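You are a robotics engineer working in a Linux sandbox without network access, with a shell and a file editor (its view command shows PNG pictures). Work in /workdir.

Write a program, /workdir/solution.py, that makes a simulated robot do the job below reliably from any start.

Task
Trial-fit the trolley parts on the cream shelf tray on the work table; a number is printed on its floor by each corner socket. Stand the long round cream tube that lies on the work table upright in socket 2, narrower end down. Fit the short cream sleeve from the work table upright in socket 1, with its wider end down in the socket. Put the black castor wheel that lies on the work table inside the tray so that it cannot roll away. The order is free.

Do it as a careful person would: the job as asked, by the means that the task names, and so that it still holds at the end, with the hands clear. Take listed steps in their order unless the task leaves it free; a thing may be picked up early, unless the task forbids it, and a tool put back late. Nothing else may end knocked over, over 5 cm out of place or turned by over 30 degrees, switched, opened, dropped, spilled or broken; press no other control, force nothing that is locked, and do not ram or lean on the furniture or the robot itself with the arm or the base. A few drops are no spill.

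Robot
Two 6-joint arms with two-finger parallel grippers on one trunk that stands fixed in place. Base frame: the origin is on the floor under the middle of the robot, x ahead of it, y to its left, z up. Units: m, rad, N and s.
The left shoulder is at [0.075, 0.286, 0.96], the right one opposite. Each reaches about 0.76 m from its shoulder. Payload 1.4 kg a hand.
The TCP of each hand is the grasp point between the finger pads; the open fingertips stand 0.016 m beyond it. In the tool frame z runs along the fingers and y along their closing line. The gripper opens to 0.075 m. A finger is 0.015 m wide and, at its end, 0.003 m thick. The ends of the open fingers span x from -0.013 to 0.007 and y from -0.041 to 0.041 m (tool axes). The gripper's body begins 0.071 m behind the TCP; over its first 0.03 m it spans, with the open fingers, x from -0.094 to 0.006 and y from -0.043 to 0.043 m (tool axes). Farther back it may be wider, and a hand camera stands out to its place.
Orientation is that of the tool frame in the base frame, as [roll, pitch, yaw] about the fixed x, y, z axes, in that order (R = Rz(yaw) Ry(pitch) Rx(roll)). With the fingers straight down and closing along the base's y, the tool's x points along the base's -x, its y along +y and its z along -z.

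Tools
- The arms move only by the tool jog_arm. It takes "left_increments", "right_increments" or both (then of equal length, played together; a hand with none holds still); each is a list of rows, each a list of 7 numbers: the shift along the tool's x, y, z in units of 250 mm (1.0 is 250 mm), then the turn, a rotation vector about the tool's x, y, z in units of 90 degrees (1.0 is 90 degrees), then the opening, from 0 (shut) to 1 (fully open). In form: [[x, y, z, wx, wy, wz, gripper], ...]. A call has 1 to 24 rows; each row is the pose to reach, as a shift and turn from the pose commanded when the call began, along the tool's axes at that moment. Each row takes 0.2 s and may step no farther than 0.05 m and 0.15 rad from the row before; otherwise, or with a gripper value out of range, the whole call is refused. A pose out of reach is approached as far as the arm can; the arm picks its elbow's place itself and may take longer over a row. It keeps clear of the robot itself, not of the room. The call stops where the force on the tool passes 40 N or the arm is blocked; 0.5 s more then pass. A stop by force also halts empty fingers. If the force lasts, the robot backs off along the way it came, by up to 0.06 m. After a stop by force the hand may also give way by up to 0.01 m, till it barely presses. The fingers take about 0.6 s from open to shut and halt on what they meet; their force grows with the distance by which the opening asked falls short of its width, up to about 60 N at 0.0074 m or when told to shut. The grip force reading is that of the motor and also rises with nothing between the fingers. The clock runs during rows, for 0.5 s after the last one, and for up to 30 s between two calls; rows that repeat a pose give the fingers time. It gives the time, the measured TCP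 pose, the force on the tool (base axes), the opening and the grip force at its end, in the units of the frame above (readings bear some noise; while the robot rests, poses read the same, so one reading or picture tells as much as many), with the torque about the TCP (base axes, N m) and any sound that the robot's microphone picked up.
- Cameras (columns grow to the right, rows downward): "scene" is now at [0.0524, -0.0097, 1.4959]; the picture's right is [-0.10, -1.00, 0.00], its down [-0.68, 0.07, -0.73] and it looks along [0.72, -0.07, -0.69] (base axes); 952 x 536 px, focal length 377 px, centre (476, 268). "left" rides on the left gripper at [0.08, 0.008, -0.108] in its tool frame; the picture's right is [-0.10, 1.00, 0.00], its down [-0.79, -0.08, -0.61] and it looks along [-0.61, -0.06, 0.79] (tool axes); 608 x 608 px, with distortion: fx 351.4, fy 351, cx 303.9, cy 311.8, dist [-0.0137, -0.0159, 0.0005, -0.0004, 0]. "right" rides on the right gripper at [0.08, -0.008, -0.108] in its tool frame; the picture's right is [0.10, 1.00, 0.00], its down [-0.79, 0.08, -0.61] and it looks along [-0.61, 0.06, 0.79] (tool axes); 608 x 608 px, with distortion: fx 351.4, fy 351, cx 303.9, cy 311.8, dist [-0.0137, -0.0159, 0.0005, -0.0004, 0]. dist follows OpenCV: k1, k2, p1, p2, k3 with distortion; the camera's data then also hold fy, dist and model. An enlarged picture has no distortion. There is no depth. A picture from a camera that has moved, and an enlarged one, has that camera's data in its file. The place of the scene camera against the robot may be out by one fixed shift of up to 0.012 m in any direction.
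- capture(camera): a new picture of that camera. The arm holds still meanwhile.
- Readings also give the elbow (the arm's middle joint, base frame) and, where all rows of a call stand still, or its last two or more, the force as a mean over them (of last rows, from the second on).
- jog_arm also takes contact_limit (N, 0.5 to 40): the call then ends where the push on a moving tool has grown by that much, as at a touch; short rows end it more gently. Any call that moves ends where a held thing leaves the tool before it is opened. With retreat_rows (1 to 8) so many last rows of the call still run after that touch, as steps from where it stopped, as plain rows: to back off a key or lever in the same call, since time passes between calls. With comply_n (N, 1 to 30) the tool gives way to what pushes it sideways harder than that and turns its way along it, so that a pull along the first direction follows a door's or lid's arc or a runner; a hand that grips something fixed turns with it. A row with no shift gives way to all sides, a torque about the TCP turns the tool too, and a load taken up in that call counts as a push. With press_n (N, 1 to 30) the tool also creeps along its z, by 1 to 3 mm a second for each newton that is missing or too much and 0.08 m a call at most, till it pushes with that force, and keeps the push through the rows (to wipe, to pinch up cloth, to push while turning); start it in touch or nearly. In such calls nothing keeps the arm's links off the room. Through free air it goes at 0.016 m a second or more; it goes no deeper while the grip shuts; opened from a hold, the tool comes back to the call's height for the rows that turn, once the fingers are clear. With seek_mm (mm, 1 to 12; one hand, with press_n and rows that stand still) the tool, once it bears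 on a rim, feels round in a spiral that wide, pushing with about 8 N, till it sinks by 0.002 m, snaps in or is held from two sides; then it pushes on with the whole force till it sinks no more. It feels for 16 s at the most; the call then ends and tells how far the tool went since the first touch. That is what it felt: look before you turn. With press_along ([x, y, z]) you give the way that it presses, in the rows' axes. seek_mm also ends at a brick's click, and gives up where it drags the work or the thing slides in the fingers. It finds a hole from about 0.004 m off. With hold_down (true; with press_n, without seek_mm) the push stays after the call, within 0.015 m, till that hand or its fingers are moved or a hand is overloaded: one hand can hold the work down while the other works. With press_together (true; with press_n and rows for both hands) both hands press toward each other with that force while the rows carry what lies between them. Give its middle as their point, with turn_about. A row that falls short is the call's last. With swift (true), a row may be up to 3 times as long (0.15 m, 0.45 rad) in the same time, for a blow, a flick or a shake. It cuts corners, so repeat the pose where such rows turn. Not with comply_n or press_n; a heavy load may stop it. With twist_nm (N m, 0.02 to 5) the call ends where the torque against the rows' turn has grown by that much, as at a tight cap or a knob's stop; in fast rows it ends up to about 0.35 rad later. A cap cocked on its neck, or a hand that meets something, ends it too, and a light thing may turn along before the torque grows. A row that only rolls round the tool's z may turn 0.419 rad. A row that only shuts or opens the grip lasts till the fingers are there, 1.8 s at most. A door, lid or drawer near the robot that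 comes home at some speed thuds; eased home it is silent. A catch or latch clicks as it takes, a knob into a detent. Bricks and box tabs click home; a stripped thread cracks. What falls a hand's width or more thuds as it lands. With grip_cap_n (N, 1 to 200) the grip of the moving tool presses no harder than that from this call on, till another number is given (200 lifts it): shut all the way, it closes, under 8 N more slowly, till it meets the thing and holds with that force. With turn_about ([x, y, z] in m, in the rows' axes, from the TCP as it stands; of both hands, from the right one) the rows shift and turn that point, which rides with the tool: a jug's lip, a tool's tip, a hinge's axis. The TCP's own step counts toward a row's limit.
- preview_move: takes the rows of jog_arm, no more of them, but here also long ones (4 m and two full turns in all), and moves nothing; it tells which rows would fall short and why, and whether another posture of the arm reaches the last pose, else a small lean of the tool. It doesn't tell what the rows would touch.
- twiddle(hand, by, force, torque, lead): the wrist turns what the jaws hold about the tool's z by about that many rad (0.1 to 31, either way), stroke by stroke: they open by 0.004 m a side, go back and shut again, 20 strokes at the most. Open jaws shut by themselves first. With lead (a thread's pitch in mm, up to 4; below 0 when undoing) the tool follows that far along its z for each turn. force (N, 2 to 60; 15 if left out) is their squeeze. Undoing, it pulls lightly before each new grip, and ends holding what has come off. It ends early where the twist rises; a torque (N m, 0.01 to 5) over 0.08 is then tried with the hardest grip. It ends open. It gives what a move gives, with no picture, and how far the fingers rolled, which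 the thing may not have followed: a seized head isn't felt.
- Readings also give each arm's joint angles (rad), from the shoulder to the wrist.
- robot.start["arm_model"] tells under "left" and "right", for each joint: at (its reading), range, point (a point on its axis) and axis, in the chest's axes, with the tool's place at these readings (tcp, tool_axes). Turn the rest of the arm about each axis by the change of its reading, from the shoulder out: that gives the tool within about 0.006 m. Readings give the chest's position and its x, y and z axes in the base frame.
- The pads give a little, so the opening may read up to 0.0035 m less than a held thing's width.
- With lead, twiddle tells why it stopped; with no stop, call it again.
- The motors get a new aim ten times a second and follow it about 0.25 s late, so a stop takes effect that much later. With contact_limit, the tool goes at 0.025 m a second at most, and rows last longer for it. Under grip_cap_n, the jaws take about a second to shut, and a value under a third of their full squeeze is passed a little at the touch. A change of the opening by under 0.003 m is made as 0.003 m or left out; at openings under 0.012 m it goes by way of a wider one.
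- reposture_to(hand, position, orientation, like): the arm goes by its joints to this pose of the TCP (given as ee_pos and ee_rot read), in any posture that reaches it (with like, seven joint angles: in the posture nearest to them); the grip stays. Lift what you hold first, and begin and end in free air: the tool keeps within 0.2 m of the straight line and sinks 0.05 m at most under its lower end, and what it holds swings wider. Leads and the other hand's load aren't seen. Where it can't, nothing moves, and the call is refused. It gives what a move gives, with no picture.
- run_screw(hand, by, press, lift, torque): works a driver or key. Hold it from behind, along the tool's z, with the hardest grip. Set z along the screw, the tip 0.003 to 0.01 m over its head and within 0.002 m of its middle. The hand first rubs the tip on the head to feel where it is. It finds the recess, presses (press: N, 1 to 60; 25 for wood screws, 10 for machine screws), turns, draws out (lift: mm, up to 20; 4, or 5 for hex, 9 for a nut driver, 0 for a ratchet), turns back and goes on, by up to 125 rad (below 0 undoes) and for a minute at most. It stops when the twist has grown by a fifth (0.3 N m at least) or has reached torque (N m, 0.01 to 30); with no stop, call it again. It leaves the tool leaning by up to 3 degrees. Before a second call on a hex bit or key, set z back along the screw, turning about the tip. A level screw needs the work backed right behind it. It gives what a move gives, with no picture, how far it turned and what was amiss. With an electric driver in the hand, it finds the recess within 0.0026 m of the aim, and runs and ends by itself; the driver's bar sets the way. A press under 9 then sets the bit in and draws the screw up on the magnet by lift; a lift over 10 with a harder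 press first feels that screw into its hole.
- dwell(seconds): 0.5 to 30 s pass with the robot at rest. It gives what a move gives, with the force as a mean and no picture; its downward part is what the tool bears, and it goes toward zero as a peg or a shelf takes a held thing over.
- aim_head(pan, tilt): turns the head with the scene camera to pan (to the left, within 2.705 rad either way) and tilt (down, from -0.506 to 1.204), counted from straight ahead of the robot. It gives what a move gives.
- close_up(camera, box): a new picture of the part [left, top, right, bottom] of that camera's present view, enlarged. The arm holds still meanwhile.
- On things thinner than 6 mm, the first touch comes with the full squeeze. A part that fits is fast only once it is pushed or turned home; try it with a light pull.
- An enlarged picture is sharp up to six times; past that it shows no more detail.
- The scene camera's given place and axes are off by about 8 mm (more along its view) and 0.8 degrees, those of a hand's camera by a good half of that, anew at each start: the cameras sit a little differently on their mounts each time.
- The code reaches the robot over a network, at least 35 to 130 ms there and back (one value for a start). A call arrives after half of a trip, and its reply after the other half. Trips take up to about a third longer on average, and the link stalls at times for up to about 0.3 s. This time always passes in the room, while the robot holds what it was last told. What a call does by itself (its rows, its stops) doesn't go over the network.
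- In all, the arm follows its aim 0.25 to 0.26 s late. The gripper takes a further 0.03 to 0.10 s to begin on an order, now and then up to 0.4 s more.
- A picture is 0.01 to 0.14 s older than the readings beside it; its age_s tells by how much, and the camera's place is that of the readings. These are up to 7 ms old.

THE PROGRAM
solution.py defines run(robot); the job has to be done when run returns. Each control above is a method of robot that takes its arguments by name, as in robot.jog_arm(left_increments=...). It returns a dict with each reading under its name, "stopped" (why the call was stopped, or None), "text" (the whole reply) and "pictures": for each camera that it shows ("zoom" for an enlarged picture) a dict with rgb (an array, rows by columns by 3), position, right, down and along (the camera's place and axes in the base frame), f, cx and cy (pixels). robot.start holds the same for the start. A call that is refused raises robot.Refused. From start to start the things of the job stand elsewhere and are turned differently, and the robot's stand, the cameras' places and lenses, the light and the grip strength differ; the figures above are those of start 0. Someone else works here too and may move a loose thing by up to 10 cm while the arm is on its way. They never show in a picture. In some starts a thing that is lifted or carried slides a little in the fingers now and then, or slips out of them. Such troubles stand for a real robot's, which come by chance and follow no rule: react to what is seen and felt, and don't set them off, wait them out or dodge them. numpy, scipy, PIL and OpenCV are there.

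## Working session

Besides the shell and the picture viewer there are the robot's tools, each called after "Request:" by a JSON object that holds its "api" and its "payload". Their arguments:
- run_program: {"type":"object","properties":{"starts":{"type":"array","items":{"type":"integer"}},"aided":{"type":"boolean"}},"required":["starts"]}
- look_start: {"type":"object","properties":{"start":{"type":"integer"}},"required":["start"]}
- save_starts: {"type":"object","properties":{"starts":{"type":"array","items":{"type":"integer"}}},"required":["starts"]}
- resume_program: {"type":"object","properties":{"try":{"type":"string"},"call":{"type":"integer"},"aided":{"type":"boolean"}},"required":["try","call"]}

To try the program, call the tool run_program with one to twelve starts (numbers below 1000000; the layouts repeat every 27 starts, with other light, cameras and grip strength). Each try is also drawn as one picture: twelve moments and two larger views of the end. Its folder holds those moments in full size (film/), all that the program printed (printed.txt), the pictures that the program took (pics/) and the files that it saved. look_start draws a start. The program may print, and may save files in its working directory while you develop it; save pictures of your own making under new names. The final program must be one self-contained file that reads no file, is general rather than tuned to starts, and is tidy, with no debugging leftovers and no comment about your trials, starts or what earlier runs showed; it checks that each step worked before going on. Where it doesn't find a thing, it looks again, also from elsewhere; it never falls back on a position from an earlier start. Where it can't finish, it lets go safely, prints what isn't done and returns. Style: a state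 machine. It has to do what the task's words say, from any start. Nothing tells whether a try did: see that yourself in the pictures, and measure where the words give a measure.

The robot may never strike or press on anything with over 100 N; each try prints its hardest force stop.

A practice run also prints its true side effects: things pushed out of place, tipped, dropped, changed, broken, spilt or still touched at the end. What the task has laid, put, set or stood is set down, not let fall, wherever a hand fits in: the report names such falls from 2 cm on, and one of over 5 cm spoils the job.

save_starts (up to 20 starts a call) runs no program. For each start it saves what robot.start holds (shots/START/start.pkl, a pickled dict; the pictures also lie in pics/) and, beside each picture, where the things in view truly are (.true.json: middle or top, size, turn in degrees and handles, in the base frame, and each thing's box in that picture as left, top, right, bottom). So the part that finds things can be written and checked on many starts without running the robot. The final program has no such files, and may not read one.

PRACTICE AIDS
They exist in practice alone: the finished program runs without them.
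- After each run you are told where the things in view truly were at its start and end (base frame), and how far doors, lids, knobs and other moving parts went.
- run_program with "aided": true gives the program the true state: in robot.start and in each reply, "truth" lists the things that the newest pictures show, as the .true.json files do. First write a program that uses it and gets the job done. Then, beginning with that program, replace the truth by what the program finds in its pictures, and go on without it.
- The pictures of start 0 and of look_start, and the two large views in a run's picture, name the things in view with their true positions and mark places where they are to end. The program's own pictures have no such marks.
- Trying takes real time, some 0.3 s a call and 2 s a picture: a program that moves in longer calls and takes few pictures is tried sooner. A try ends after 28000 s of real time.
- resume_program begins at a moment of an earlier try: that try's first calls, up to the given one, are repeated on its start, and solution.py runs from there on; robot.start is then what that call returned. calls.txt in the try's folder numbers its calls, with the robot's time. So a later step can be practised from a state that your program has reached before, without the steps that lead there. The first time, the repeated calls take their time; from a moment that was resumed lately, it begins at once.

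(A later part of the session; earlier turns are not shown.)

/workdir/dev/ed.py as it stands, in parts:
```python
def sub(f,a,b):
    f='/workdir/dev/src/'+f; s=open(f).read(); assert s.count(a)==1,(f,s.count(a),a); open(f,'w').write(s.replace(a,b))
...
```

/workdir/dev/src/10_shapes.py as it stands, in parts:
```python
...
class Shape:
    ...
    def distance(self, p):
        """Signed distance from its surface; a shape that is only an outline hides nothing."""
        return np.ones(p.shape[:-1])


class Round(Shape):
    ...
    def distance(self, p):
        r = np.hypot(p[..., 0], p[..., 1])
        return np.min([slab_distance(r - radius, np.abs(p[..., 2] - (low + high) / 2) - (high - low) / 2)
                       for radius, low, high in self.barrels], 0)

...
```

```bash
cd /workdir; cat dev/src/50_plan.py; cat dev/src/00_head.py
```

```text
# ---------------------------------------------------------------- planning

APPROACH = 0.08  # the hand comes and goes along its fingers over this length
LIFT = 0.08
TRAY_GAP = 0.06
NARROW_PLAY, PLAY, WIDE_PLAY = 0.014, 0.028, 0.04  # how much wider than a part the fingers open
STRADDLES = ((0, PLAY), (0, NARROW_PLAY), (0.25, PLAY), (-0.25, PLAY), (0.55, WIDE_PLAY), (-0.55, WIDE_PLAY))


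def grasp_table(*rows):
    """Rows of: height on the part's axis, how far that lies beyond the TCP, tilt, cost, whether fit for the socket."""
    return np.array([(height, beyond, np.radians(tilt), cost, fits)
                     for height, beyond, tilts, cost, fits in rows for tilt in tilts])


GRASPS = {
    POST: grasp_table((0.064, 0, (66, 70), 0, True),
                      (0.08, 0, (66, 78, 90, 105, 120, 132, -66, -78, -90, -105), 0.5, False),
                      (0.15, 0, (66, 78, 90, 105, 120, 132, -66, -78, -90, -105, -120), 0.2, False),
                      (0.07, 0, (140,), 1.5, False), (0.045, 0, (120, 126, 132), 1.5, False),
                      (0.025, 0, (120, 126, -105), 2.5, False), (0.28, 0, (-50, -60), 2.5, False)),
    SLEEVE: grasp_table((0.047, 0.008, (35, 45), 0, True), (0.047, 0.008, (54,), 0.2, True),
                        (0.047, 0.008, (8, 22), 0.6, True), (0.047, 0.008, (61,), 1.5, False),
                        (0.02, 0, (75, 90, 105, 120, 135, 170, -75, -90, -105, -120), 0.3, False),
                        (0.02, 0, (127, -45, -52, -62, -135), 0.8, False)),
    CASTOR: grasp_table((0, 0, (0, -15, 15), 0, True), (0, 0, (-30, 30), 0.3, True), (0, 0, (-45, 45, 55), 0.8, True)),
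}


def grasp_gap(shape, play=PLAY):
    return min(2 * shape.radius + play, FULL_GAP)


@dataclass
class Move:
    """One grip, and where it takes the thing. `hold` is the tool's pose in the frame of that thing."""
    arm: int
    grasp: int
    gap: float
    part: Body
    target: Body
    hold_at_part: Body
    hold_at_target: Body
    fits: bool

    def undone(self):
        return replace(self, target=self.part, hold_at_target=self.hold_at_part, fits=False)


class Places:
    """Many places of one part, with the cost of holding it there by each arm in each grasp."""

    def __init__(self, shape, origins, headings, lean, obstacles, need, extra=0.0, upward=LIFT, spins=None,
                 twist=0.0, play=PLAY, failed=(), watched=True):
        self.shape, self.origins, self.gap = shape, np.reshape(origins, (-1, 3)), grasp_gap(shape, play)
        self.frames = leaning(np.zeros(len(self.origins)) + headings, lean)
        if spins is None:
            spins = circle(24 if np.sin(lean) < 0.2 else 2)
        heights, beyond, tilts, costs, _ = GRASPS[shape].T
        self.hold_axes = turn_about(0, twist) @ pointing(spins, tilts[:, None])
        self.hold_points = heights[:, None, None] * UP - beyond[:, None, None] * self.hold_axes[..., 2]
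        balls = hand_balls(self.gap)
        hand = placed(balls[:, :3], self.hold_points[:, 0], self.hold_axes[:, 0])
        clear = (shape.distance(hand) - balls[:, 3]).min(1) > 0.002
        axes = self.frames[:, None, None] @ self.hold_axes
        tcp = self.origins[:, None, None] + np.einsum("pij,gsj->pgsi", self.frames, self.hold_points)
        usable = np.nonzero((axes[..., 2, 2] < -0.3) & clear[:, None])
        cost = np.full((len(LINKAGES), *axes.shape[:3]), np.inf)
        for arm, linkage in enumerate(LINKAGES):
            cost[arm][usable] = strain(linkage, tcp[usable], axes[usable], self.gap, obstacles, need, upward)
        if watched:
            reached = np.isfinite(cost).any(0)
            cost[:, reached] += concealment(obstacles[0], tcp[reached], axes[reached])
        for tool in failed:
            alike = np.abs(axes[..., 1] @ tool.rotation[:, 1]) * (axes[..., 2] @ tool.axis)
            cost += 1.5 * np.exp((alike - 1) / 0.08) * (norm(tcp - tool.origin) < 0.02)
        self.spin = cost.argmin(3).transpose(1, 0, 2)
        self.cost = cost.min(3).transpose(1, 0, 2) + costs + np.reshape(extra, (-1, 1, 1))

    def body(self, index):
        return Body(self.shape, self.origins[index], self.frames[index])

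    def hold(self, index, arm, grasp):
        spin = self.spin[index, arm, grasp]
        return pose(self.hold_points[grasp, spin], self.hold_axes[grasp, spin])


def strain(linkage, tcp, axes, gap, obstacles, need, upward):
    """Cost of working at each tool pose; infinite where slack or room fall short of `need`."""
    cost = np.full(len(tcp), np.inf)
    joints, slack = linkage.solve(tcp, axes)
    index = np.flatnonzero(slack > need)
    tcp, axes, joints, slack = tcp[index], axes[index], joints[index], slack[index]
    back = tcp - APPROACH * axes[..., 2]
    nearby = np.minimum(linkage.solve(back, axes)[1], linkage.solve(tcp + upward * UP, axes)[1])
    slack = np.minimum(slack, nearby + 0.008)
    room = np.min([hand_room(point, axes, gap, obstacles) for point in (tcp, (2 * tcp + back) / 3, back)], 0)
    awkward = 0.2 * (joints[:, 4] - np.pi / 2) ** 2 + 0.05 * joints[:, 5] ** 2 + 3 * axes[:, 2, 1] ** 2
    value = 0.015 / np.maximum(slack, 1e-3) + np.exp(-np.minimum(room, 0.05) / 0.008) + awkward
    cost[index] = np.where((slack > need) & (room > need - 0.014), value, np.inf)
    return cost


def concealment(tray, tcp, axes):
    """Cost of the tray or the stand hiding from the hand's camera the grasp point, or the ground under it."""
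    to_ground, to_tcp = (room_around(np.linspace(point, tcp + axes @ HAND_CAMERA, 12), [tray], 0).min(0, initial=1)
                         for point in (at_height(tcp[:, :2], FLOOR + 0.005), tcp))
    return (to_ground < 0) + 6 * np.clip(2 - to_tcp / 0.008, 0, 1)


class Planner:
    """Finds how to bring a part to its goal, setting it down on the way where one grasp or arm can't do it."""
    NEED, NEED_AHEAD, NEED_AT_WORST = 0.016, 0.024, 0.008
    EXTRA_MOVE = 3.5

    def __init__(self, scene, failed=()):
        self.scene, self.failed = scene, failed

    def free(self):
        """For each cell of the grid, how far the bare table stretches around it."""
        return cv2.distanceTransform(self.scene.bare.astype(np.uint8), cv2.DIST_L2, 5) * CELL

    def resting_places(self, shape, lean, final=False):
        """Places on the table and the tray's floor where the part has room to lie; `final` ones are in the tray."""
        spots = np.array(list(itertools.product(np.arange(0.18, 0.75, 0.035), np.arange(-0.63, 0.64, 0.035))))
        headings = circle(24 if shape is POST else 12 if lean > 0.1 else 1)
        spots, headings = np.repeat(spots, len(headings), 0), np.tile(headings, len(spots))
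        tray, origins = self.scene.tray, at_height(spots, rest_height(shape, lean))
        origins[:, 2] += ground_under(tray, origins)
        balls = placed(shape.spine, origins, leaning(headings, lean))
        outline = Tray().outline(tray.local(balls))
        others = self.scene.others(shape)
        around = [np.abs(outline - Tray.WALL) - 0.02, room_around(balls, []), on_grid(self.free, balls) - 0.02]
        around += [body.distance(balls) - body.shape.bulge for body in others[1:]]
        room = np.min(around, 0).min(1) - shape.radius - shape.bulge
        keep = (room > 0.012) & ((outline[:, 0] < 0) | (not final))
        extra = 2 * np.exp(-room / 0.015) + 1.5 * norm(origins - self.scene.parts[shape].origin)
        if final:
            extra += sum(np.exp(-norm(origins - self.scene.socket(n).origin) / 0.1) for n in SOCKET_NUMBER.values())
        if shape is SLEEVE and lean > 0:
            extra += 2
        return Places(shape, origins[keep], headings[keep], lean, others, self.NEED_AHEAD, extra[keep],
                      watched=not final)

    def starts(self, shape, need, twist=0.0, play=PLAY):
        """The part where it is. The castor is taken beside its stem: by the tread, or by the faces if on its wheels."""
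        part = self.scene.parts[shape]
        heading, lean, spins = part.heading, part.lean, None
        if shape is CASTOR and (lean > 0.2 or need >= self.NEED):
            aside = [0, -0.3, 0.3]
            if lean > 1.1:
                heading, lean = heading + np.pi / 2, 0
            elif lean < 0.2 or need < self.NEED:
                aside += [-0.6, 0.6]
            spins = np.add.outer([0, np.pi], aside).ravel()
        return Places(shape, part.origin, heading, lean, self.scene.others(shape), need, upward=LIFT / 2, spins=spins,
                      twist=twist, play=play, failed=self.failed)

    def goals(self, shape, need):
        """Where the part is to end."""
        if shape is CASTOR:
            return self.resting_places(shape, 0, True)
        seat = seated(shape, self.scene.socket(SOCKET_NUMBER[shape])).origin
        places = Places(shape, seat, 0, 0, self.scene.others(shape), need, upward=0.06)
        places.cost += np.where(GRASPS[shape][:, -1] > 0, 0, np.inf)
        return places

    def stages(self, shape):
        leans = {POST: (np.pi / 2,), SLEEVE: (0, np.pi / 2), CASTOR: (0,)}[shape]
        return [self.resting_places(shape, lean) for lean in leans]

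    def in_reach(self, shape, need=NEED):
        """Whether a tube's socket can be reached, and the tube itself if it has come to lie in the tray."""
        if not np.isfinite(self.goals(shape, need).cost).any():
            return False
        rides = self.scene.rides(self.scene.parts[shape])
        return not rides or np.isfinite(self.starts(shape, self.NEED_AT_WORST, play=NARROW_PLAY).cost).any()

    def targets(self, shape):
        """Where a move may end, each with the cost of getting to the goal from there in up to two more moves."""
        goals, stages = self.goals(shape, self.NEED), self.stages(shape)
        targets = [(goals, goals.cost)]
        for _ in range(2):
            onward = self.EXTRA_MOVE + np.min([cost.min(0, initial=np.inf) for _, cost in targets], 0)
            targets[1:] = [(stage, stage.cost + (stage.cost + onward).min((1, 2), keepdims=True)) for stage in stages]
        return targets

    def next_move(self, shape):
        """The first move of the easiest sequence that brings the part to its goal, or None.

        A lying tube that leaves no better way is taken with the fingers less wide, or with the hand twisted.
        """
        lies = shape is not CASTOR and abs(self.scene.parts[shape].axis[2]) < 0.5
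        starts = [self.starts(shape, need, *straddle) for straddle in (STRADDLES if lies else STRADDLES[:1])
                  for need in (self.NEED, self.NEED_AT_WORST)]
        targets = self.targets(shape)
        totals = np.array([[here.cost[0] + cost.min(0, initial=np.inf) + 3 * rank for _, cost in targets]
                           for rank, here in enumerate(starts)])
        if not np.isfinite(totals).any():
            return None
        rank, group, arm, grasp = np.unravel_index(totals.argmin(), totals.shape)
        here, (places, cost) = starts[rank], targets[group]
        index = cost[:, arm, grasp].argmin()
        return Move(arm, grasp, here.gap, here.body(0), places.body(index), here.hold(0, arm, grasp),
                    places.hold(index, arm, grasp), group == 0 and shape is not CASTOR)

    def put_aside(self, move):
        """The same move, but ending at the best place where the part can be set down; None if there is none."""
        options = [(cost, index, places) for places in self.stages(move.part.shape)
                   for index, cost in enumerate(places.cost[:, move.arm, move.grasp]) if np.isfinite(cost)]
        if not options:
            return None
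        _, index, places = min(options, key=lambda option: option[0])
        return replace(move, target=places.body(index), fits=False,
                       hold_at_target=places.hold(index, move.arm, move.grasp))

    def tray_room(self, tray, berth):
        """Clearance of the tray at some place from the robot's stand and, less `berth`, from the parts beside it."""
        gaps = [tray.shape.outline(tray.local(body.world(body.shape.spine))).min() - body.shape.radius - berth
                for body in self.scene.parts.values() if not self.scene.rides(body)]
        return np.array([room_around(tray.world(Tray.WALLS), []).min(), *gaps]) - Tray.BOSS

    def slide_into_reach(self, shapes):
        """The least slide of the tray after which these tubes, or else the first of them, can be fitted; or None."""
        tray, options = self.scene.tray, []
        for x, y, turn in itertools.product(np.arange(-20, 9) * 0.01, np.arange(-4, 5) * 0.03, np.arange(-4, 5) * 0.15):
            target = tray.moved([x, y, 0], turn_about(2, turn))
            not_bare = on_grid(self.free, target.world(Tray.WALLS)) < Tray.BOSS
            options.append((np.hypot(x, y) + 0.45 * abs(turn) + 0.003 * not_bare.sum(), target))
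        options.sort(key=lambda option: option[0])
        for wanted, spare, most_cost in ((shapes, 0.018, 0.15), (shapes[:1], 0.018, 0.2), (shapes[:1], 0.01, 0.3),
                                         (shapes[:1], 0.002, np.inf)):
            for cost, target in options:
                after = Planner(self.scene.with_tray_at(target))
                if (cost < most_cost and self.can_slide(target, min(2 * spare, 0.02))
                        and all(after.in_reach(shape, self.NEED + spare) for shape in wanted)):
                    move = self.slide_to(target)
                    if move:
                        return move
        return None

    def can_slide(self, target, berth):
        """Whether the tray keeps clear on its way, or at least comes no nearer to what it is too near to."""
        now, *later = (self.tray_room(self.scene.tray.toward(target, share), berth) for share in (0, 0.5, 1))
        return np.all(np.array(later) > np.minimum(now, 0) - 0.001)

    def slide_to(self, target):
        """The move that slides the tray to a place by one of its walls, or None."""
        tray, holds, costs = self.scene.tray, [], []
        for normal, side, along, flip, tilt, lean in itertools.product(
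                (0, 1), (-1, 1), (0, -0.05, 0.05, -0.1, 0.1), (0, np.pi), (0, -0.3, 0.3), (0, -0.2, 0.2)):
            place = side * (Tray.CORNERS[2, normal] + Tray.WALL) * np.eye(3)[normal] + along * np.eye(3)[1 - normal]
            along_wall = pointing((1 - normal) * np.pi / 2 + flip, tilt)
            holds.append(pose(place - 0.007 * UP, along_wall @ turn_about(0, lean)))
            off_line = norm(np.cross(tray.rotation @ place, unit(target.origin - tray.origin)))
            costs.append(12 * off_line + abs(tilt) + 3 * abs(lean))
        costs = np.tile(costs, (len(LINKAGES), 1))
        for scene in (self.scene, self.scene.with_tray_at(target)):
            tcp = scene.tray.world(np.array([hold.origin for hold in holds]))
            axes = scene.tray.rotation @ np.array([hold.rotation for hold in holds])
            obstacles = [scene.tray.moved(-UP), *scene.parts.values()]
            costs += [strain(linkage, tcp, axes, TRAY_GAP, obstacles, self.NEED_AHEAD, 0.06) for linkage in LINKAGES]
            costs += sum(3 * np.exp(-norm(tcp - tool.origin) / 0.05) for tool in self.failed)
        arm, index = np.unravel_index(costs.argmin(), costs.shape)
        move = Move(arm, 0, TRAY_GAP, tray, target, holds[index], holds[index], False)
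        return move if np.isfinite(costs.min()) else None


"""Trial-fit the trolley parts on the shelf tray.

The head camera surveys the table before every step. The step is planned from that survey, and the
camera on the working hand guides each grasp and each fit. All things are found by fitting the
outlines of their shapes to edges in the pictures.
"""
import contextlib
import functools
import itertools
from dataclasses import dataclass, field, replace
from enum import Enum, auto

import cv2
import numpy as np
from scipy.optimize import least_squares
from scipy.spatial.transform import Rotation

TABLE = 0.76
FLOOR = TABLE + 0.011
RIM = TABLE + 0.045
SOCKET_DEPTH = 0.02
SNUG_DEPTH = 0.016  # a tube slides in this far; the rest takes a firm push
UP = np.array([0.0, 0.0, 1.0])
FLAT = np.array([1.0, 1.0, 0.0])


def norm(v):
    return np.linalg.norm(v, axis=-1)


def unit(v):
    return v / np.maximum(norm(v), 1e-12)[..., None]


def turn_by(vector):
    vector = np.asarray(vector, float)
    return Rotation.from_rotvec(vector.reshape(-1, 3)).as_matrix().reshape(*vector.shape, 3)


def turn_about(axis, angle):
    """Rotation about the x (0), y (1) or z (2) axis; `angle` may be an array."""
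    return turn_by(np.multiply.outer(angle, np.eye(3)[axis]))


def turn_vector(rotation):
    return Rotation.from_matrix(rotation).as_rotvec()


def angle_between(a, b):
    return np.arctan2(norm(np.cross(a, b)), a @ b)


def turn_onto(a, b):
    """The smallest rotation that takes direction a to direction b."""
    return turn_by(unit(np.cross(a, b) + np.cross(a, [6e-10, 8e-10, 0.0])) * angle_between(a, b))


def leaning(heading, lean):
    """A frame whose z leans from the vertical toward `heading`, with its x pointing downhill."""
    return turn_about(2, heading) @ turn_about(1, lean)


def circle(count):
    return np.arange(count) * 2 * np.pi / count
```

```bash
cd /workdir; sed -n '244,312p' runs/041_start2049/log.txt | cut -c1-220
```

```text
[182] == SURVEY
[183].    jog 24 [-304.5, 217.4, 66.8] miss [1.5, 0.7, -0.1] [4.9, 5.5, 1.1]
[184].    jog 24 [-288.7, -82.4, 61.2] miss [-0.3, 2.9, -1.4] [2.1, 5.9, 2.8]
[185].    jog 8 [-45.0, -61.1, 16.2] miss [0.2, 2.7, -2.0] [0.3, 3.2, 2.2]
[191].    sockets [0.69, 0.9, 0.5, 0.86]
[192].    cand castor wheel [(0.59, np.False_), (0.59, np.False_)]
[192].    cand castor wheel [(0.7, np.True_), (0.7, np.True_)]
[194].    cand long tube [(0.82, np.True_), (0.82, np.True_)]
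[194] tray [474.4, 299.8, 805.0] -21.9 0.75 {3: 0, 4: 1, 1: 2, 2: 3} from home [-38.8, -56.7, 0.0] 33.2 true [0.467, 0.306, 0.771]
[194]    castor wheel [486.1, 134.0, 794.5] q 0.7 lean 0.6 head 103.1 err [8.1, -5.0, 2.5] None DONE 
[194]    short sleeve [720.8, 470.0, 811.3] q 0.61 lean 0.7 head 30.3 err [7.8, -6.0, 0.3] 0 DONE [-0.4, -0.2, -20.7]
[194]    trolley post [659.6, -19.3, 778.0] q 0.82 lean 90.3 head 11.0 err [7.6, -6.3, 1.0] 90  [78.0, -645.1, -26.1]
[194] == CHOOSE
[194] move long tube PICK right [0.08 0.   2.09 0.5  0.  ] [285.0, 140.0, 788.5] [0.2, -0.2, 49.0] False
[194] == PICK
[195].    jog 24 [235.7, -70.9, -40.6] miss [-4.0, 0.7, 2.1] [-4.0, 5.1, -3.6]
[196].    jog 24 [261.0, 187.5, -56.9] miss [-4.3, -3.7, 2.5] [-4.1, 1.2, -0.4]
[197].    jog 24 [33.7, 370.9, -66.9] miss [-0.4, -5.4, 4.9] [-4.5, -2.1, 0.0]
[198]   sight Round (0.82, [8.8, 7.9, -1.9], [0.6, 1.9, 1.0])
[198]   off 0.08 [8.7, 12.3, 5.4] [-0.5, 2.0, -1.0]
[199].    jog 3 [-7.0, 11.1, -9.1] miss [2.0, -0.5, -1.2] [-3.5, -3.2, 0.2]
[200]   sight Round (0.82, [0.2, -0.2, 0.5], [-0.0, -0.1, -0.0])
[200]   off 0.08 [1.3, 0.7, -1.6] [-0.2, 0.2, 0.0]
[201].    jog 5 [19.9, 4.5, -38.3] miss [-1.3, 3.5, 10.1] [-5.4, -2.2, 3.6]
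[202].    jog 2 [1.3, -3.5, -10.1] miss [5.0, 5.2, 9.3] [-3.8, -2.9, 4.5]
[203].    jog 2 [-5.0, -5.2, -9.3] miss [5.1, 4.9, 8.8] [-7.1, -2.2, 6.1]
[204]   sight Round (0.82, [0.0, -4.1, 0.9], [0.2, 0.2, 0.3])
[204]   off 0.035 [9.7, -8.4, 5.6] [-1.0, 1.5, -0.6]
[205].    jog 3 [-3.6, -9.2, -10.0] miss [4.0, 8.4, 9.4] [-4.2, -0.7, 8.5]
[206].    jog 3 [-4.0, -8.4, -9.4] miss [4.0, 7.9, 8.8] [-5.6, -1.6, 10.8]
[207].    jog 3 [-4.0, -7.9, -8.8] miss [3.8, 7.3, 8.3] [-4.9, 0.6, 12.0]
[208].    jog 4 [8.0, 16.3, 18.1] miss [-7.8, -14.5, -15.8] [-5.5, -2.8, 9.6]
[209]   sight Round (0.81, [0.1, -0.4, 0.1], [0.0, -0.0, 0.1])
[209]   off 0.035 [10.0, -8.7, 6.8] [0.4, -1.6, 0.2]
[210].    jog 3 [-3.9, -9.6, -10.7] miss [11.3, 7.8, 8.7] [3.7, 4.8, 10.2]
[211].    jog 3 [-11.3, -7.8, -8.7] miss [10.8, 7.3, 7.8] [1.1, 2.7, 10.1]
[212].    jog 3 [-10.8, -7.3, -7.8] miss [3.6, 4.6, 4.4] [-4.8, -0.9, 10.7]
[213]   sight Round (0.82, [2.3, -2.0, -0.8], [-0.0, 0.5, -0.1])
[213]   off 0.035 [8.4, -5.8, 1.2] [-1.0, 1.7, 0.2]
[214].    jog 5 [11.7, -3.6, -35.9] miss [2.6, 5.5, 24.0] [-9.8, -3.5, 5.9]
[215].    jog 4 [-2.6, -5.5, -24.0] miss [14.2, 8.5, 22.6] [-6.9, -2.9, 10.3]
[216].    jog 4 [-14.2, -8.5, -22.6] miss [13.8, 7.7, 21.6] [-5.2, -2.1, 13.3]
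[217]   sight Round (0.79, [-0.2, 0.8, 0.8], [-0.1, -0.3, -0.1])
[217]   off 0.0 [23.9, -4.4, 10.0] [-2.1, 3.1, -0.1]
[218].    jog 4 [-13.5, -6.6, -21.6] miss [12.9, 6.3, 20.5] [-1.3, -0.7, 18.3]
[219].    jog 4 [-12.9, -6.3, -20.5] miss [11.9, 5.8, 19.6] [-2.2, -1.6, 21.3]
[220] TEXT stopped in row 3 (right hand): the arm was blocked (hand on something outside); the commanded pose is now the measured one
[220].    jog 3 [-11.9, -5.8, -19.6] miss [16.8, 10.5, 23.6] [1.2, 0.9, 1.1]
[220] TROUBLE the right arm was stopped: stopped in row 3 (right hand): the arm was blocked (hand on something outside); the commanded pose is now the measured one
[220] == RECOVER
[221].    jog 1 [0.0, 0.0, 0.0] miss [0.1, 0.0, 0.3] [0.0, -0.2, 0.6]
[222].    jog 9 [-26.3, -6.3, 92.1] miss [-6.7, -5.7, -17.9] [-0.4, -1.4, -1.7]
[222] == SURVEY
[223].    jog 24 [-40.3, -382.6, 66.4] miss [0.4, 3.0, 3.6] [2.9, -0.8, -0.6]
[224].    jog 24 [-259.8, -184.1, 50.5] miss [-0.2, 0.6, -0.9] [4.1, -4.8, 1.8]
[225].    jog 24 [-236.2, 65.2, 31.3] miss [-2.7, 1.2, -2.8] [0.3, -5.6, 2.5]
[226].    jog 2 [-6.3, 6.3, 0.9] miss [-2.3, 0.8, -3.1] [0.7, -3.3, 2.0]
[232].    sockets [0.6, 0.87, 0.49, 0.88]
[233].    cand castor wheel [(0.7, np.True_), (0.7, np.True_)]
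[235].    cand long tube [(0.82, np.True_), (0.82, np.True_)]
[235] tray [492.1, 296.4, 805.0] -17.7 0.74 {3: 0, 4: 1, 1: 2, 2: 3} from home [-21.2, -60.1, 0.0] 37.4 true [0.484, 0.303, 0.771]
[235]    castor wheel [516.6, 132.3, 793.6] q 0.7 lean 0.6 head 107.1 err [8.6, -4.7, 1.6] None DONE 
[235]    short sleeve [725.3, 484.2, 811.2] q 0.65 lean 0.7 head 34.4 err [7.3, -5.8, 0.2] 0 DONE [-0.3, -0.2, -20.8]
[235]    trolley post [659.7, -19.3, 778.0] q 0.82 lean 90.3 head 11.0 err [7.7, -6.3, 1.0] 90  [81.8, -636.5, -26.2]
[235] == CHOOSE
[235] move long tube PICK right [0.04 0.   2.2  1.5  0.  ] [355.0, 140.0, 788.5] [0.2, -0.2, 49.0] False
[235] == PICK
[236].    jog 24 [253.0, -53.8, -59.4] miss [-0.9, 1.6, 4.3] [-0.5, -1.5, 2.3]
[237].    jog 24 [240.9, 234.3, -64.0] miss [-3.1, 1.8, 5.4] [-4.3, 0.3, 0.2]
```

```bash
cd /workdir; cat dev/src/10_shapes.py; cat dev/src/40_kinematics.py
```

```text
# ---------------------------------------------------------------- shapes of the things

def slab_distance(a, b):
    """Signed distance to a region bounded in two ways, from the signed distances to each bound."""
    return np.hypot(np.maximum(a, 0), np.maximum(b, 0)) + np.minimum(np.maximum(a, b), 0)


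def ring_edges(radius, height, polarity, count=36):
    """Points, tangents and polarity on a circle; polarity 1 means darker inside, seen from above."""
    angle = circle(count)
    c, s, zero = np.cos(angle), np.sin(angle), np.zeros(count)
    return np.stack([radius * c, radius * s, zero + height], 1), np.stack([-s, c, zero], 1), zero + polarity


def line_edges(start, end, polarity=0):
    way = np.subtract(end, start)
    count = int(np.clip(norm(way) / 0.0015, 6, 110))
    along = (np.arange(count)[:, None] + 0.5) / count
    return start + along * way, np.tile(unit(way), (count, 1)), np.full(count, polarity)


def side_edges(radius, low, high, eye):
    """The two outlines of a cylinder about z."""
    spread = np.arccos(min(radius / max(np.hypot(eye[0], eye[1]), 1e-6), 1.0))
    sides = [np.arctan2(eye[1], eye[0]) + s * spread for s in (-1, 1)]
    feet = [np.array([radius * np.cos(a), radius * np.sin(a), 0.0]) for a in sides]
    return [line_edges(foot + (low + 0.0012) * UP, foot + (high - 0.0012) * UP) for foot in feet]


def gather(pieces):
    groups = np.concatenate([np.full(len(piece[0]), i) for i, piece in enumerate(pieces)])
    return (*(np.concatenate(column) for column in zip(*pieces)), groups)


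class Shape:
    bulge = 0.0  # how far pieces that the shape leaves out may stand out of it
    faint = 0.04  # the least contrast of its edges
    play = 0.0  # how far its edges may be from where the shape has them

    def distance(self, p):
        """Signed distance from its surface; a shape that is only an outline hides nothing."""
        return np.ones(p.shape[:-1])


class Round(Shape):
    """A stack of cylinders (radius, from, to) about z, with circles (radius, height, polarity) that show as edges."""

    def __init__(self, name, barrels, rings=()):
        self.name, self.barrels, self.rings = name, barrels, rings
        self.length = barrels[-1][2]
        self.radius = max(barrel[0] for barrel in barrels)
        low, high = barrels[0][1] + self.radius, self.length - self.radius
        self.spine = np.linspace(low, max(low, high), 2 + int(self.length / 0.025))[:, None] * UP
        self.skin = np.vstack([ring_edges(radius, height, 0, 16)[0] for radius, low, high in barrels
                               for height in np.linspace(low, high, 2 + int((high - low) / 0.008))])

    def distance(self, p):
        r = np.hypot(p[..., 0], p[..., 1])
        return np.min([slab_distance(r - radius, np.abs(p[..., 2] - (low + high) / 2) - (high - low) / 2)
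                       for radius, low, high in self.barrels], 0)

    def edges(self, eye):
        pieces = []
        for radius, height, polarity in self.rings:
            edge_on = polarity and abs(eye[2] - height) < 0.25 * norm(eye[:2])
            pieces.append(ring_edges(radius, height, polarity * np.sign(eye[2] - height), 0 if edge_on else 36))
        for barrel in self.barrels:
            pieces += side_edges(*barrel, eye)
        return gather(pieces)


class Wheel(Round):
    """A black twin wheel about its middle, with a white ring on each face. Its hood and stem are left out."""
    bulge, faint, play = 0.02, 0.15, 0.001

    def edges(self, eye):
        near = np.sign(eye[2])
        pieces = [ring_edges(self.radius, -near * 0.016, near), *side_edges(self.radius, -0.018, 0.018, eye)]
        if abs(eye[2]) > self.length + 0.15 * norm(eye[:2]):
            pieces += [ring_edges(0.0222, near * 0.0213, -near), ring_edges(0.0155, near * 0.0213, near)]
        else:
            pieces += [ring_edges(self.radius, near * self.length, 0)]
        return gather(pieces)


POST = Round("long tube", ((0.0156, 0, 0.02), (0.0175, 0.02, 0.34)),
             ((0.0156, 0, 0), (0.0138, 0, 1), (0.0175, 0.02, 0), (0.0175, 0.34, 0)))
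SLEEVE = Round("short sleeve", ((0.0156, 0.0005, 0.0335), (0.0129, 0.0335, 0.0535)),
               ((0.0156, 0.0005, 0), (0.0156, 0.0335, 0), (0.0129, 0.0535, 0), (0.0117, 0.0535, 1)))
CASTOR = Wheel("castor wheel", ((0.0252, -0.021, 0.021),))
STEM = Round("castor's stem", ((0.0052, 0.031, 0.051),), ((0.0045, 0.052, 0), (0.0075, 0.03, 0)))
STEM_OFFSET = 0.015  # how far the stem's axis passes beside the wheel's
POST_FOOT = (1, 2)  # the groups of edges at the long tube's bore and where it narrows
SOCKET_NUMBER = {SLEEVE: 1, POST: 2}


class Tray(Shape):
    """The tray about the middle of its rim, or about one socket, whose edges alone are then used."""
    CORNERS = np.array([[-0.165, -0.25, 0], [0.165, -0.25, 0], [0.165, 0.25, 0], [-0.165, 0.25, 0]])
    WALLS = np.linspace(CORNERS, np.roll(CORNERS, 1, 0), 10, endpoint=False).reshape(-1, 3)
    BORE, MOUTH, CHAMFER, BOSS, WALL = 0.0162, 0.0171, 0.0012, 0.021, 0.0083

    def __init__(self, corner=None):
        self.corners = range(4) if corner is None else [corner]
        self.about = np.zeros(3) if corner is None else self.CORNERS[corner]

    def outline(self, p):
        """Level distance from the line through the four sockets, negative inside."""
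        beyond = np.abs(p + self.about) - self.CORNERS[2]
        return slab_distance(beyond[..., 0], beyond[..., 1])

    def distance(self, p):
        r = norm((np.abs(p + self.about) - self.CORNERS[2])[..., :2])
        z, outline = p[..., 2], self.outline(p)
        wall = np.hypot(outline - self.WALL, np.maximum(z + self.WALL + 0.001, 0)) - self.WALL
        boss = slab_distance(r - self.BOSS + 0.001, z + 0.001) - 0.001
        solid = np.minimum(np.minimum(wall, boss), slab_distance(outline, z - FLOOR + RIM))
        bore = np.maximum(r - self.BORE - np.maximum(z + self.CHAMFER, 0), -SOCKET_DEPTH - z)
        return np.maximum(solid, -bore)

    def edges(self, eye):
        pieces = []
        for place in self.CORNERS[self.corners] - self.about:
            own = [ring_edges(self.MOUTH, 0, 1, 48), ring_edges(self.BORE, -self.CHAMFER, 1, 48),
                   ring_edges(0.0207, -0.0004, 0), *side_edges(self.BOSS, -0.03, -0.001, eye - place)]
            pieces += [(points + place, *rest) for points, *rest in own]
        return gather(pieces)


class Wall(Shape):
    """A stretch of the tray's wall along z, by its outer edge, with the darker table on the side of y."""

    def edges(self, eye):
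        stops = np.linspace((0, Tray.WALL, -0.07), (0, Tray.WALL, 0.07), 5)
        return gather([line_edges(a, b, -1) for a, b in zip(stops, stops[1:])])


class Beam(Shape):
    """The beam of the robot's stand that bears the arms, in the base frame."""

    def distance(self, p):
        return slab_distance(slab_distance(p[..., 0] - 0.155, np.abs(p[..., 1]) - 0.435), p[..., 2] - 0.865)


class Fingers(Shape):
    """The two fingers in the tool frame, `gap` apart."""
    OUTLINE = np.array([[-46.2, 0.7, -40.0], [-18.7, 0.7, 2.0], [-5.0, 0.7, 16.9], [6.0, 0.7, 15.6],
                        [6.0, 3.1, 15.0], [6.0, 8.0, -12.0], [6.0, 23.0, -48.0]]) / 1000

    def __init__(self, gap):
        self.outlines = [(self.OUTLINE + [0, gap / 2, 0]) * [1, side, 1] for side in (-1, 1)]

    def edges(self, eye):
        return gather([line_edges(a, b, polarity) for outline, polarity in zip(self.outlines, (1, -1))
                       for a, b in zip(outline, outline[1:])])


@dataclass
class Body:
    """A shape at a place; `support` tells for each group of its edges how well the pictures showed it."""
    shape: object
    origin: np.ndarray
    rotation: np.ndarray
    support: dict = field(default_factory=dict)

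    @property
    def axis(self):
        return self.rotation[:, 2]

    @property
    def quality(self):
        """The mean support; one edge alone counts half, since it could be that of anything."""
        return sum(self.support.values()) / max(len(self.support), 2)

    @property
    def lean(self):
        return angle_between(self.axis, UP)

    @property
    def heading(self):
        return np.arctan2(self.axis[1], self.axis[0])

    def local(self, points):
        return (points - self.origin) @ self.rotation

    def world(self, points):
        return points @ self.rotation.T + self.origin

    def distance(self, points):
        return self.shape.distance(self.local(points))

    def moved(self, shift, turn=np.eye(3), about=None):
        about = self.origin if about is None else about
        return Body(self.shape, about + turn @ (self.origin - about) + shift, turn @ self.rotation, self.support)

    def inside(self, frame):
        """This body as seen from the frame of another."""
        return Body(self.shape, frame.local(self.origin), frame.rotation.T @ self.rotation, self.support)

    def carried_by(self, frame):
        """The reverse of `inside`."""
        return Body(self.shape, frame.world(self.origin), frame.rotation @ self.rotation, self.support)

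    def turn_to(self, other):
        return turn_vector(other.rotation @ self.rotation.T)

    def toward(self, other, share):
        return self.moved(share * (other.origin - self.origin), turn_by(share * self.turn_to(other)))


BEAM = Body(Beam(), np.zeros(3), np.eye(3))


def pose(origin, rotation):
    return Body(None, np.array(origin, float), rotation)


def socket_of(tray, corner):
    return Body(Tray(corner), tray.world(Tray.CORNERS[corner]), tray.rotation)


def seated(shape, socket, depth=SOCKET_DEPTH):
    return Body(shape, socket.origin - depth * UP, np.eye(3))


def ground_under(tray, points):
    return np.where(tray.shape.outline(tray.local(points)) < 0, FLOOR, TABLE)


def rest_height(shape, lean):
    """Height of a part's origin over the ground that it rests on, with its axis leaning by `lean`."""
    return max(radius * np.sin(lean) - height * np.cos(lean) for radius, *ends in shape.barrels for height in ends)


# ---------------------------------------------------------------- the arms' geometry

SHOULDER, UPPER_ARM, FOREARM, FOREARM_BEND, WRIST = 0.02, 0.264, 0.2523, 0.2402, 0.074
WRIST_TO_TCP = np.array([0.044, 0.0, 0.1663])
JOINT_LOW = np.array([-2.583, -1.536, 0.035, -1.536, 0.035, -2.059])
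JOINT_HIGH = np.array([3.019, 2.059, 3.054, 1.536, 3.107, 2.059])
JOINT_PACE = np.array([17.0, 17.0, 12.0, 8.0, 8.0, 8.0])  # rows for each radian
JOINT_STIFFNESS = np.array([80.0, 80.0, 80.0, 10.0, 10.0, 10.0])  # N m for each radian
HAND_CAMERA = np.array([0.08, 0.0, -0.108])
FULL_GAP = 0.075
STAND_MARGIN = 0.02
# Balls (x, y, z, radius) in the tool frame that cover one finger, from its inner face, and the rest of the hand.
FINGER_BALLS = np.array([[3, 1, 12, 4], [-7, 1, 12, 4], [0, 3, -4, 5], [-15, 2, -4, 4], [-2, 6, -22, 7],
                         [-27, 3, -22, 5], [-5, 11, -42, 11], [-40, 6, -42, 7], [-8, 11, -64, 13],
                         [-58, 8, -64, 10]]) / 1000
HAND_BALLS = np.array([[-12, -27, -89, 18], [-12, 27, -89, 18], [-76, -27, -89, 18], [-76, 0, -89, 18],
                       [-76, 27, -89, 18], [-44, 0, -112, 41], [-44, 0, -166, 45], [45, 0, -128, 10],
                       [89, 0, -120, 24]]) / 1000


def hand_balls(gap):
    fingers = FINGER_BALLS + [0, gap / 2, 0, 0]
    return np.vstack([fingers, fingers * [1, -1, 1, 1], HAND_BALLS])


def placed(points, origins, rotations):
    """Points (n, 3) of a frame, for many places of that frame."""
    return points @ np.swapaxes(rotations, -1, -2) + origins[..., None, :]


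def pointing(heading, tilt):
    """Tool axes with the fingers leaning from straight down toward `heading`, and a level closing line."""
    return leaning(heading, np.pi - tilt)


class Linkage:
    """Forward and inverse kinematics of one arm, for many poses at once."""

    def __init__(self, name, side):
        self.name, self.side = name, side
        self.base = np.array([0.06, -0.3 * side, 0.96])

    def perch(self, swing):
        """A pose above the table, with the arm drawn in and swung outward by `swing`."""
        heading = -swing * self.side
        return pose(self.base + turn_about(2, heading) @ [0.24, 0, 0.06], pointing(heading, 0.1))

    def forward(self, joints):
        """TCP, tool axes, and points along the forearm."""
        swing, shoulder, elbow, pitch, yaw, roll = np.moveaxis(joints, -1, 0)
        heading = self.side * swing
        hand = leaning(heading, shoulder + elbow + pitch)
        at_elbow = (self.base + SHOULDER * turn_about(2, heading)[..., 0]
                    + UPPER_ARM * leaning(heading, shoulder)[..., 2])
        forearm = FOREARM * leaning(heading, shoulder + elbow - FOREARM_BEND)[..., 2]
        axes = hand @ turn_about(0, self.side * (yaw - np.pi / 2)) @ turn_about(2, self.side * roll)
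        tcp = at_elbow + forearm + WRIST * hand[..., 2] + axes @ WRIST_TO_TCP
        return tcp, axes, at_elbow[..., None, :] + np.linspace(0, 1, 5)[:, None] * forearm[..., None, :]

    def poses(self, way):
        return [pose(*frame) for frame in zip(*self.forward(way)[:2])]

    def solve(self, tcp, axes):
        """Joint angles, and the slack in metres that the reach and the joints' ranges leave."""
        x, y, z = np.moveaxis(tcp - axes @ WRIST_TO_TCP - self.base, -1, 0)
        heading = np.arctan2(y, x)
        c, s = np.cos(heading)[..., None], np.sin(heading)[..., None]
        outward, across = c * axes[..., 0, :] + s * axes[..., 1, :], c * axes[..., 1, :] - s * axes[..., 0, :]
        pitch = np.arctan2(outward[..., 2], axes[..., 2, 2]) % (2 * np.pi)
        yaw, roll = -np.arcsin(np.clip(across[..., 2], -1, 1)), np.arctan2(across[..., 0], across[..., 1])
        out, up = np.hypot(x, y) - SHOULDER - WRIST * np.sin(pitch), z - WRIST * np.cos(pitch)
        stretch = (out ** 2 + up ** 2 - UPPER_ARM ** 2 - FOREARM ** 2) / (2 * UPPER_ARM * FOREARM)
        bend = np.arccos(np.clip(stretch, -1, 1))
        shoulder = np.arctan2(out, up) - np.arctan2(FOREARM * np.sin(bend), UPPER_ARM + FOREARM * np.cos(bend))
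        elbow = bend + FOREARM_BEND
        joints = np.stack([self.side * heading, shoulder, elbow, pitch - shoulder - elbow,
                           np.pi / 2 + self.side * yaw, self.side * roll], -1)
        in_range = np.minimum(joints - JOINT_LOW, JOINT_HIGH - joints).min(-1)
        limits = [UPPER_ARM + FOREARM - np.hypot(out, up), 0.12 * in_range, 0.12 * (1.15 - np.abs(yaw))]
        return joints, np.min(limits, 0)


LINKAGES = (Linkage("left", -1), Linkage("right", 1))


def room_around(points, obstacles, margin=STAND_MARGIN):
    """Distance to the obstacles and to the robot's stand, with a margin around its beam."""
    x, y, z = np.moveaxis(points, -1, 0)
    shoulders = slab_distance(np.hypot(x - 0.06, np.abs(y) - 0.3) - 0.06, np.abs(z - 0.94) - 0.08)
    column = np.hypot(x + 0.05, y) - 0.1
    stand = [BEAM.distance(points) - margin, shoulders, column]
    return np.min(stand + [body.distance(points) - body.shape.bulge for body in obstacles], 0)


def hand_room(tcp, axes, gap, obstacles):
    """Least clearance of the hand. The fingertips may come closer to the ground and the beam than the rest."""
    balls = hand_balls(gap)
    points = placed(balls[:, :3], tcp, axes)
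    leeway = np.where(balls[:, 2] > -0.01, 0.012, 0.0)
    ground = ground_under(obstacles[0], points)
    raised = np.maximum(points, (ground + 0.02)[..., None] * UP + [-9, -9, 0])
    walls = room_around(raised, obstacles, STAND_MARGIN - leeway)
    return (np.minimum(points[..., 2] - ground + leeway, walls) - balls[:, 3]).min(-1)


def route(linkage, start, end, gap, obstacles, held=None):
    """Tool poses along a way through joint space that keeps the arm and its load clear, or None."""
    def variants(here, other):
        own = linkage.solve(here.origin, here.rotation)[0]
        yield own
        for rise, draw_in in ((0.06, 0), (0.12, 0), (0.08, 0.1), (0.2, 0.1)):
            origin = here.origin + rise * UP - draw_in * unit((here.origin - linkage.base) * FLAT)
            joints, slack = linkage.solve(origin, here.rotation)
            if slack > 0.005:
                yield joints
        yield np.append(own[0], linkage.solve(other.origin, other.rotation)[0][1:])

    def room(joints):
        tcp, axes, forearm = linkage.forward(joints)
        least = np.minimum(hand_room(tcp, axes, gap, obstacles), room_around(forearm, obstacles).min(-1) - 0.045)
        if held:
            load = placed(held.world(held.shape.spine), tcp, axes)
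            to_arm = norm(load[:, :, None] - forearm[:, None]).min(-1) - 0.03
            around = np.min([room_around(load, obstacles), load[..., 2] - TABLE, to_arm], 0)
            least = np.minimum(least, around.min(-1) - held.shape.radius - held.shape.bulge)
        return least

    starts, ends = list(variants(start, end)), list(variants(end, start))
    wanted = min(0.035, 0.9 * room(np.array([starts[0], ends[0]])).min() - 0.002)
    ways = []
    for a, b in itertools.product(starts, ends):
        stops = [starts[0], a, b, ends[0]]
        legs = [np.linspace(p, q, int(np.ceil(np.abs(q - p) @ JOINT_PACE)) + 1)[1:] for p, q in zip(stops, stops[1:])]
        ways.append(np.vstack([*legs, ends[0]]))
    ways.sort(key=len)
    best, best_room = None, min(0.005, wanted - 0.005)
    for way in ways:
        least = room(way).min()
        if least > best_room:
            best, best_room = way, least
        if least >= wanted:
            break
    return None if best is None else linkage.poses(best)
```

```bash
cd /workdir/dev; cp -r src src_v3; python - <<'E'
from ed import sub
sub('10_shapes.py','''        return np.ones(p.shape[:-1])

''','''        return np.ones(p.shape[:-1])

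    def clearance(self, p):
        """Distance from all that the hand and its load have to keep clear of."""
        return self.distance(p) - self.bulge

''') if False else None
E
cat ed.py; grep -n "bulge" src/*.py; grep -n "TROUBLE\|move " ../runs/041_start2005/log.txt | cut -c1-200
```

```text
def sub(f,a,b):
    f='/workdir/dev/src/'+f; s=open(f).read(); assert s.count(a)==1,(f,s.count(a),a); open(f,'w').write(s.replace(a,b))
def block(f,a,b,new):
    f='/workdir/dev/src/'+f; s=open(f).read(); i=s.index(a); j=s.index(b,i+1) if b else len(s); open(f,'w').write(s[:i]+new+s[j:])
src/10_shapes.py:36:    bulge = 0.0  # how far pieces that the shape leaves out may stand out of it
src/10_shapes.py:74:    bulge, faint, play = 0.02, 0.15, 0.001
src/30_survey.py:319:            is_new = all(other.distance(spine).mean() > 0.012 + other.shape.bulge for other in parts + taken)
src/40_kinematics.py:92:    return np.min(stand + [body.distance(points) - body.shape.bulge for body in obstacles], 0)
src/40_kinematics.py:125:            least = np.minimum(least, around.min(-1) - held.shape.radius - held.shape.bulge)
src/50_plan.py:135:        around += [body.distance(balls) - body.shape.bulge for body in others[1:]]
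src/50_plan.py:136:        room = np.min(around, 0).min(1) - shape.radius - shape.bulge
22:[19] move castor wheel PICK right [0.   0.   0.26 0.   1.  ] [425.0, -35.0, 792.0] [7.9, -26.0, -33.1] False
70:[54] move short sleeve SLIDE_TRAY left [0.05 0.01 0.61 0.   1.  ] [489.5, 6.8, 805.0] [0.0, 0.0, -8.6] False
101:[80] move short sleeve PICK left [0.05 0.01 0.61 0.   1.  ] [495.0, 70.0, 770.5] [0.0, -0.2, -12.2] False
168:[129] move short sleeve PICK right [0.05 0.01 0.94 0.2  1.  ] [732.9, -194.5, 785.0] [0.0, -0.7, -6.1] True
175:[134] TROUBLE the short sleeve isn't where it was seen
203:[157] move short sleeve PICK right [0.05 0.01 0.94 0.2  1.  ] [732.9, -194.5, 785.0] [0.1, -1.0, -9.1] True
293:[222] move long tube SLIDE_TRAY right [0.06 0.   1.15 0.   1.  ] [467.7, -0.5, 805.0] [0.0, 0.0, 0.0] False
324:[248] move long tube PICK right [0.15 0.   2.09 0.2  0.  ] [285.0, 105.0, 788.5] [-0.0, -0.1, 18.5] False
374:[285] move long tube PICK left [0.15 0.   1.83 0.2  0.  ] [320.0, 280.0, 777.5] [-0.0, 0.1, 90.1] False
394:[298] TROUBLE the long tube left the fingers
417:[325] move long tube PICK left [0.08 0.   1.83 0.5  0.  ] [320.0, 280.0, 777.5] [-0.0, 0.0, 90.6] False
473:[365] move long tube PICK left [0.06 0.   1.22 0.   1.  ] [748.0, 138.7, 785.0] [59.1, -75.3, -59.0] True
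496:[379] TROUBLE the socket isn't where it was seen
534:[406] move long tube PICK left [0.06 0.   1.22 0.   1.  ] [748.0, 138.7, 785.0] [71.1, -68.1, -71.1] True
554:[417] TROUBLE the long tube left the fingers
569:[430] move long tube PICK left [0.06 0.   1.22 0.   1.  ] [748.0, 138.6, 785.0] [59.4, -75.5, -59.0] True
588:[442] TROUBLE the long tube left the fingers
604:[456] move long tube PICK left [0.06 0.   1.22 0.   1.  ] [748.0, 138.6, 785.0] [61.1, -74.5, -60.8] True
```

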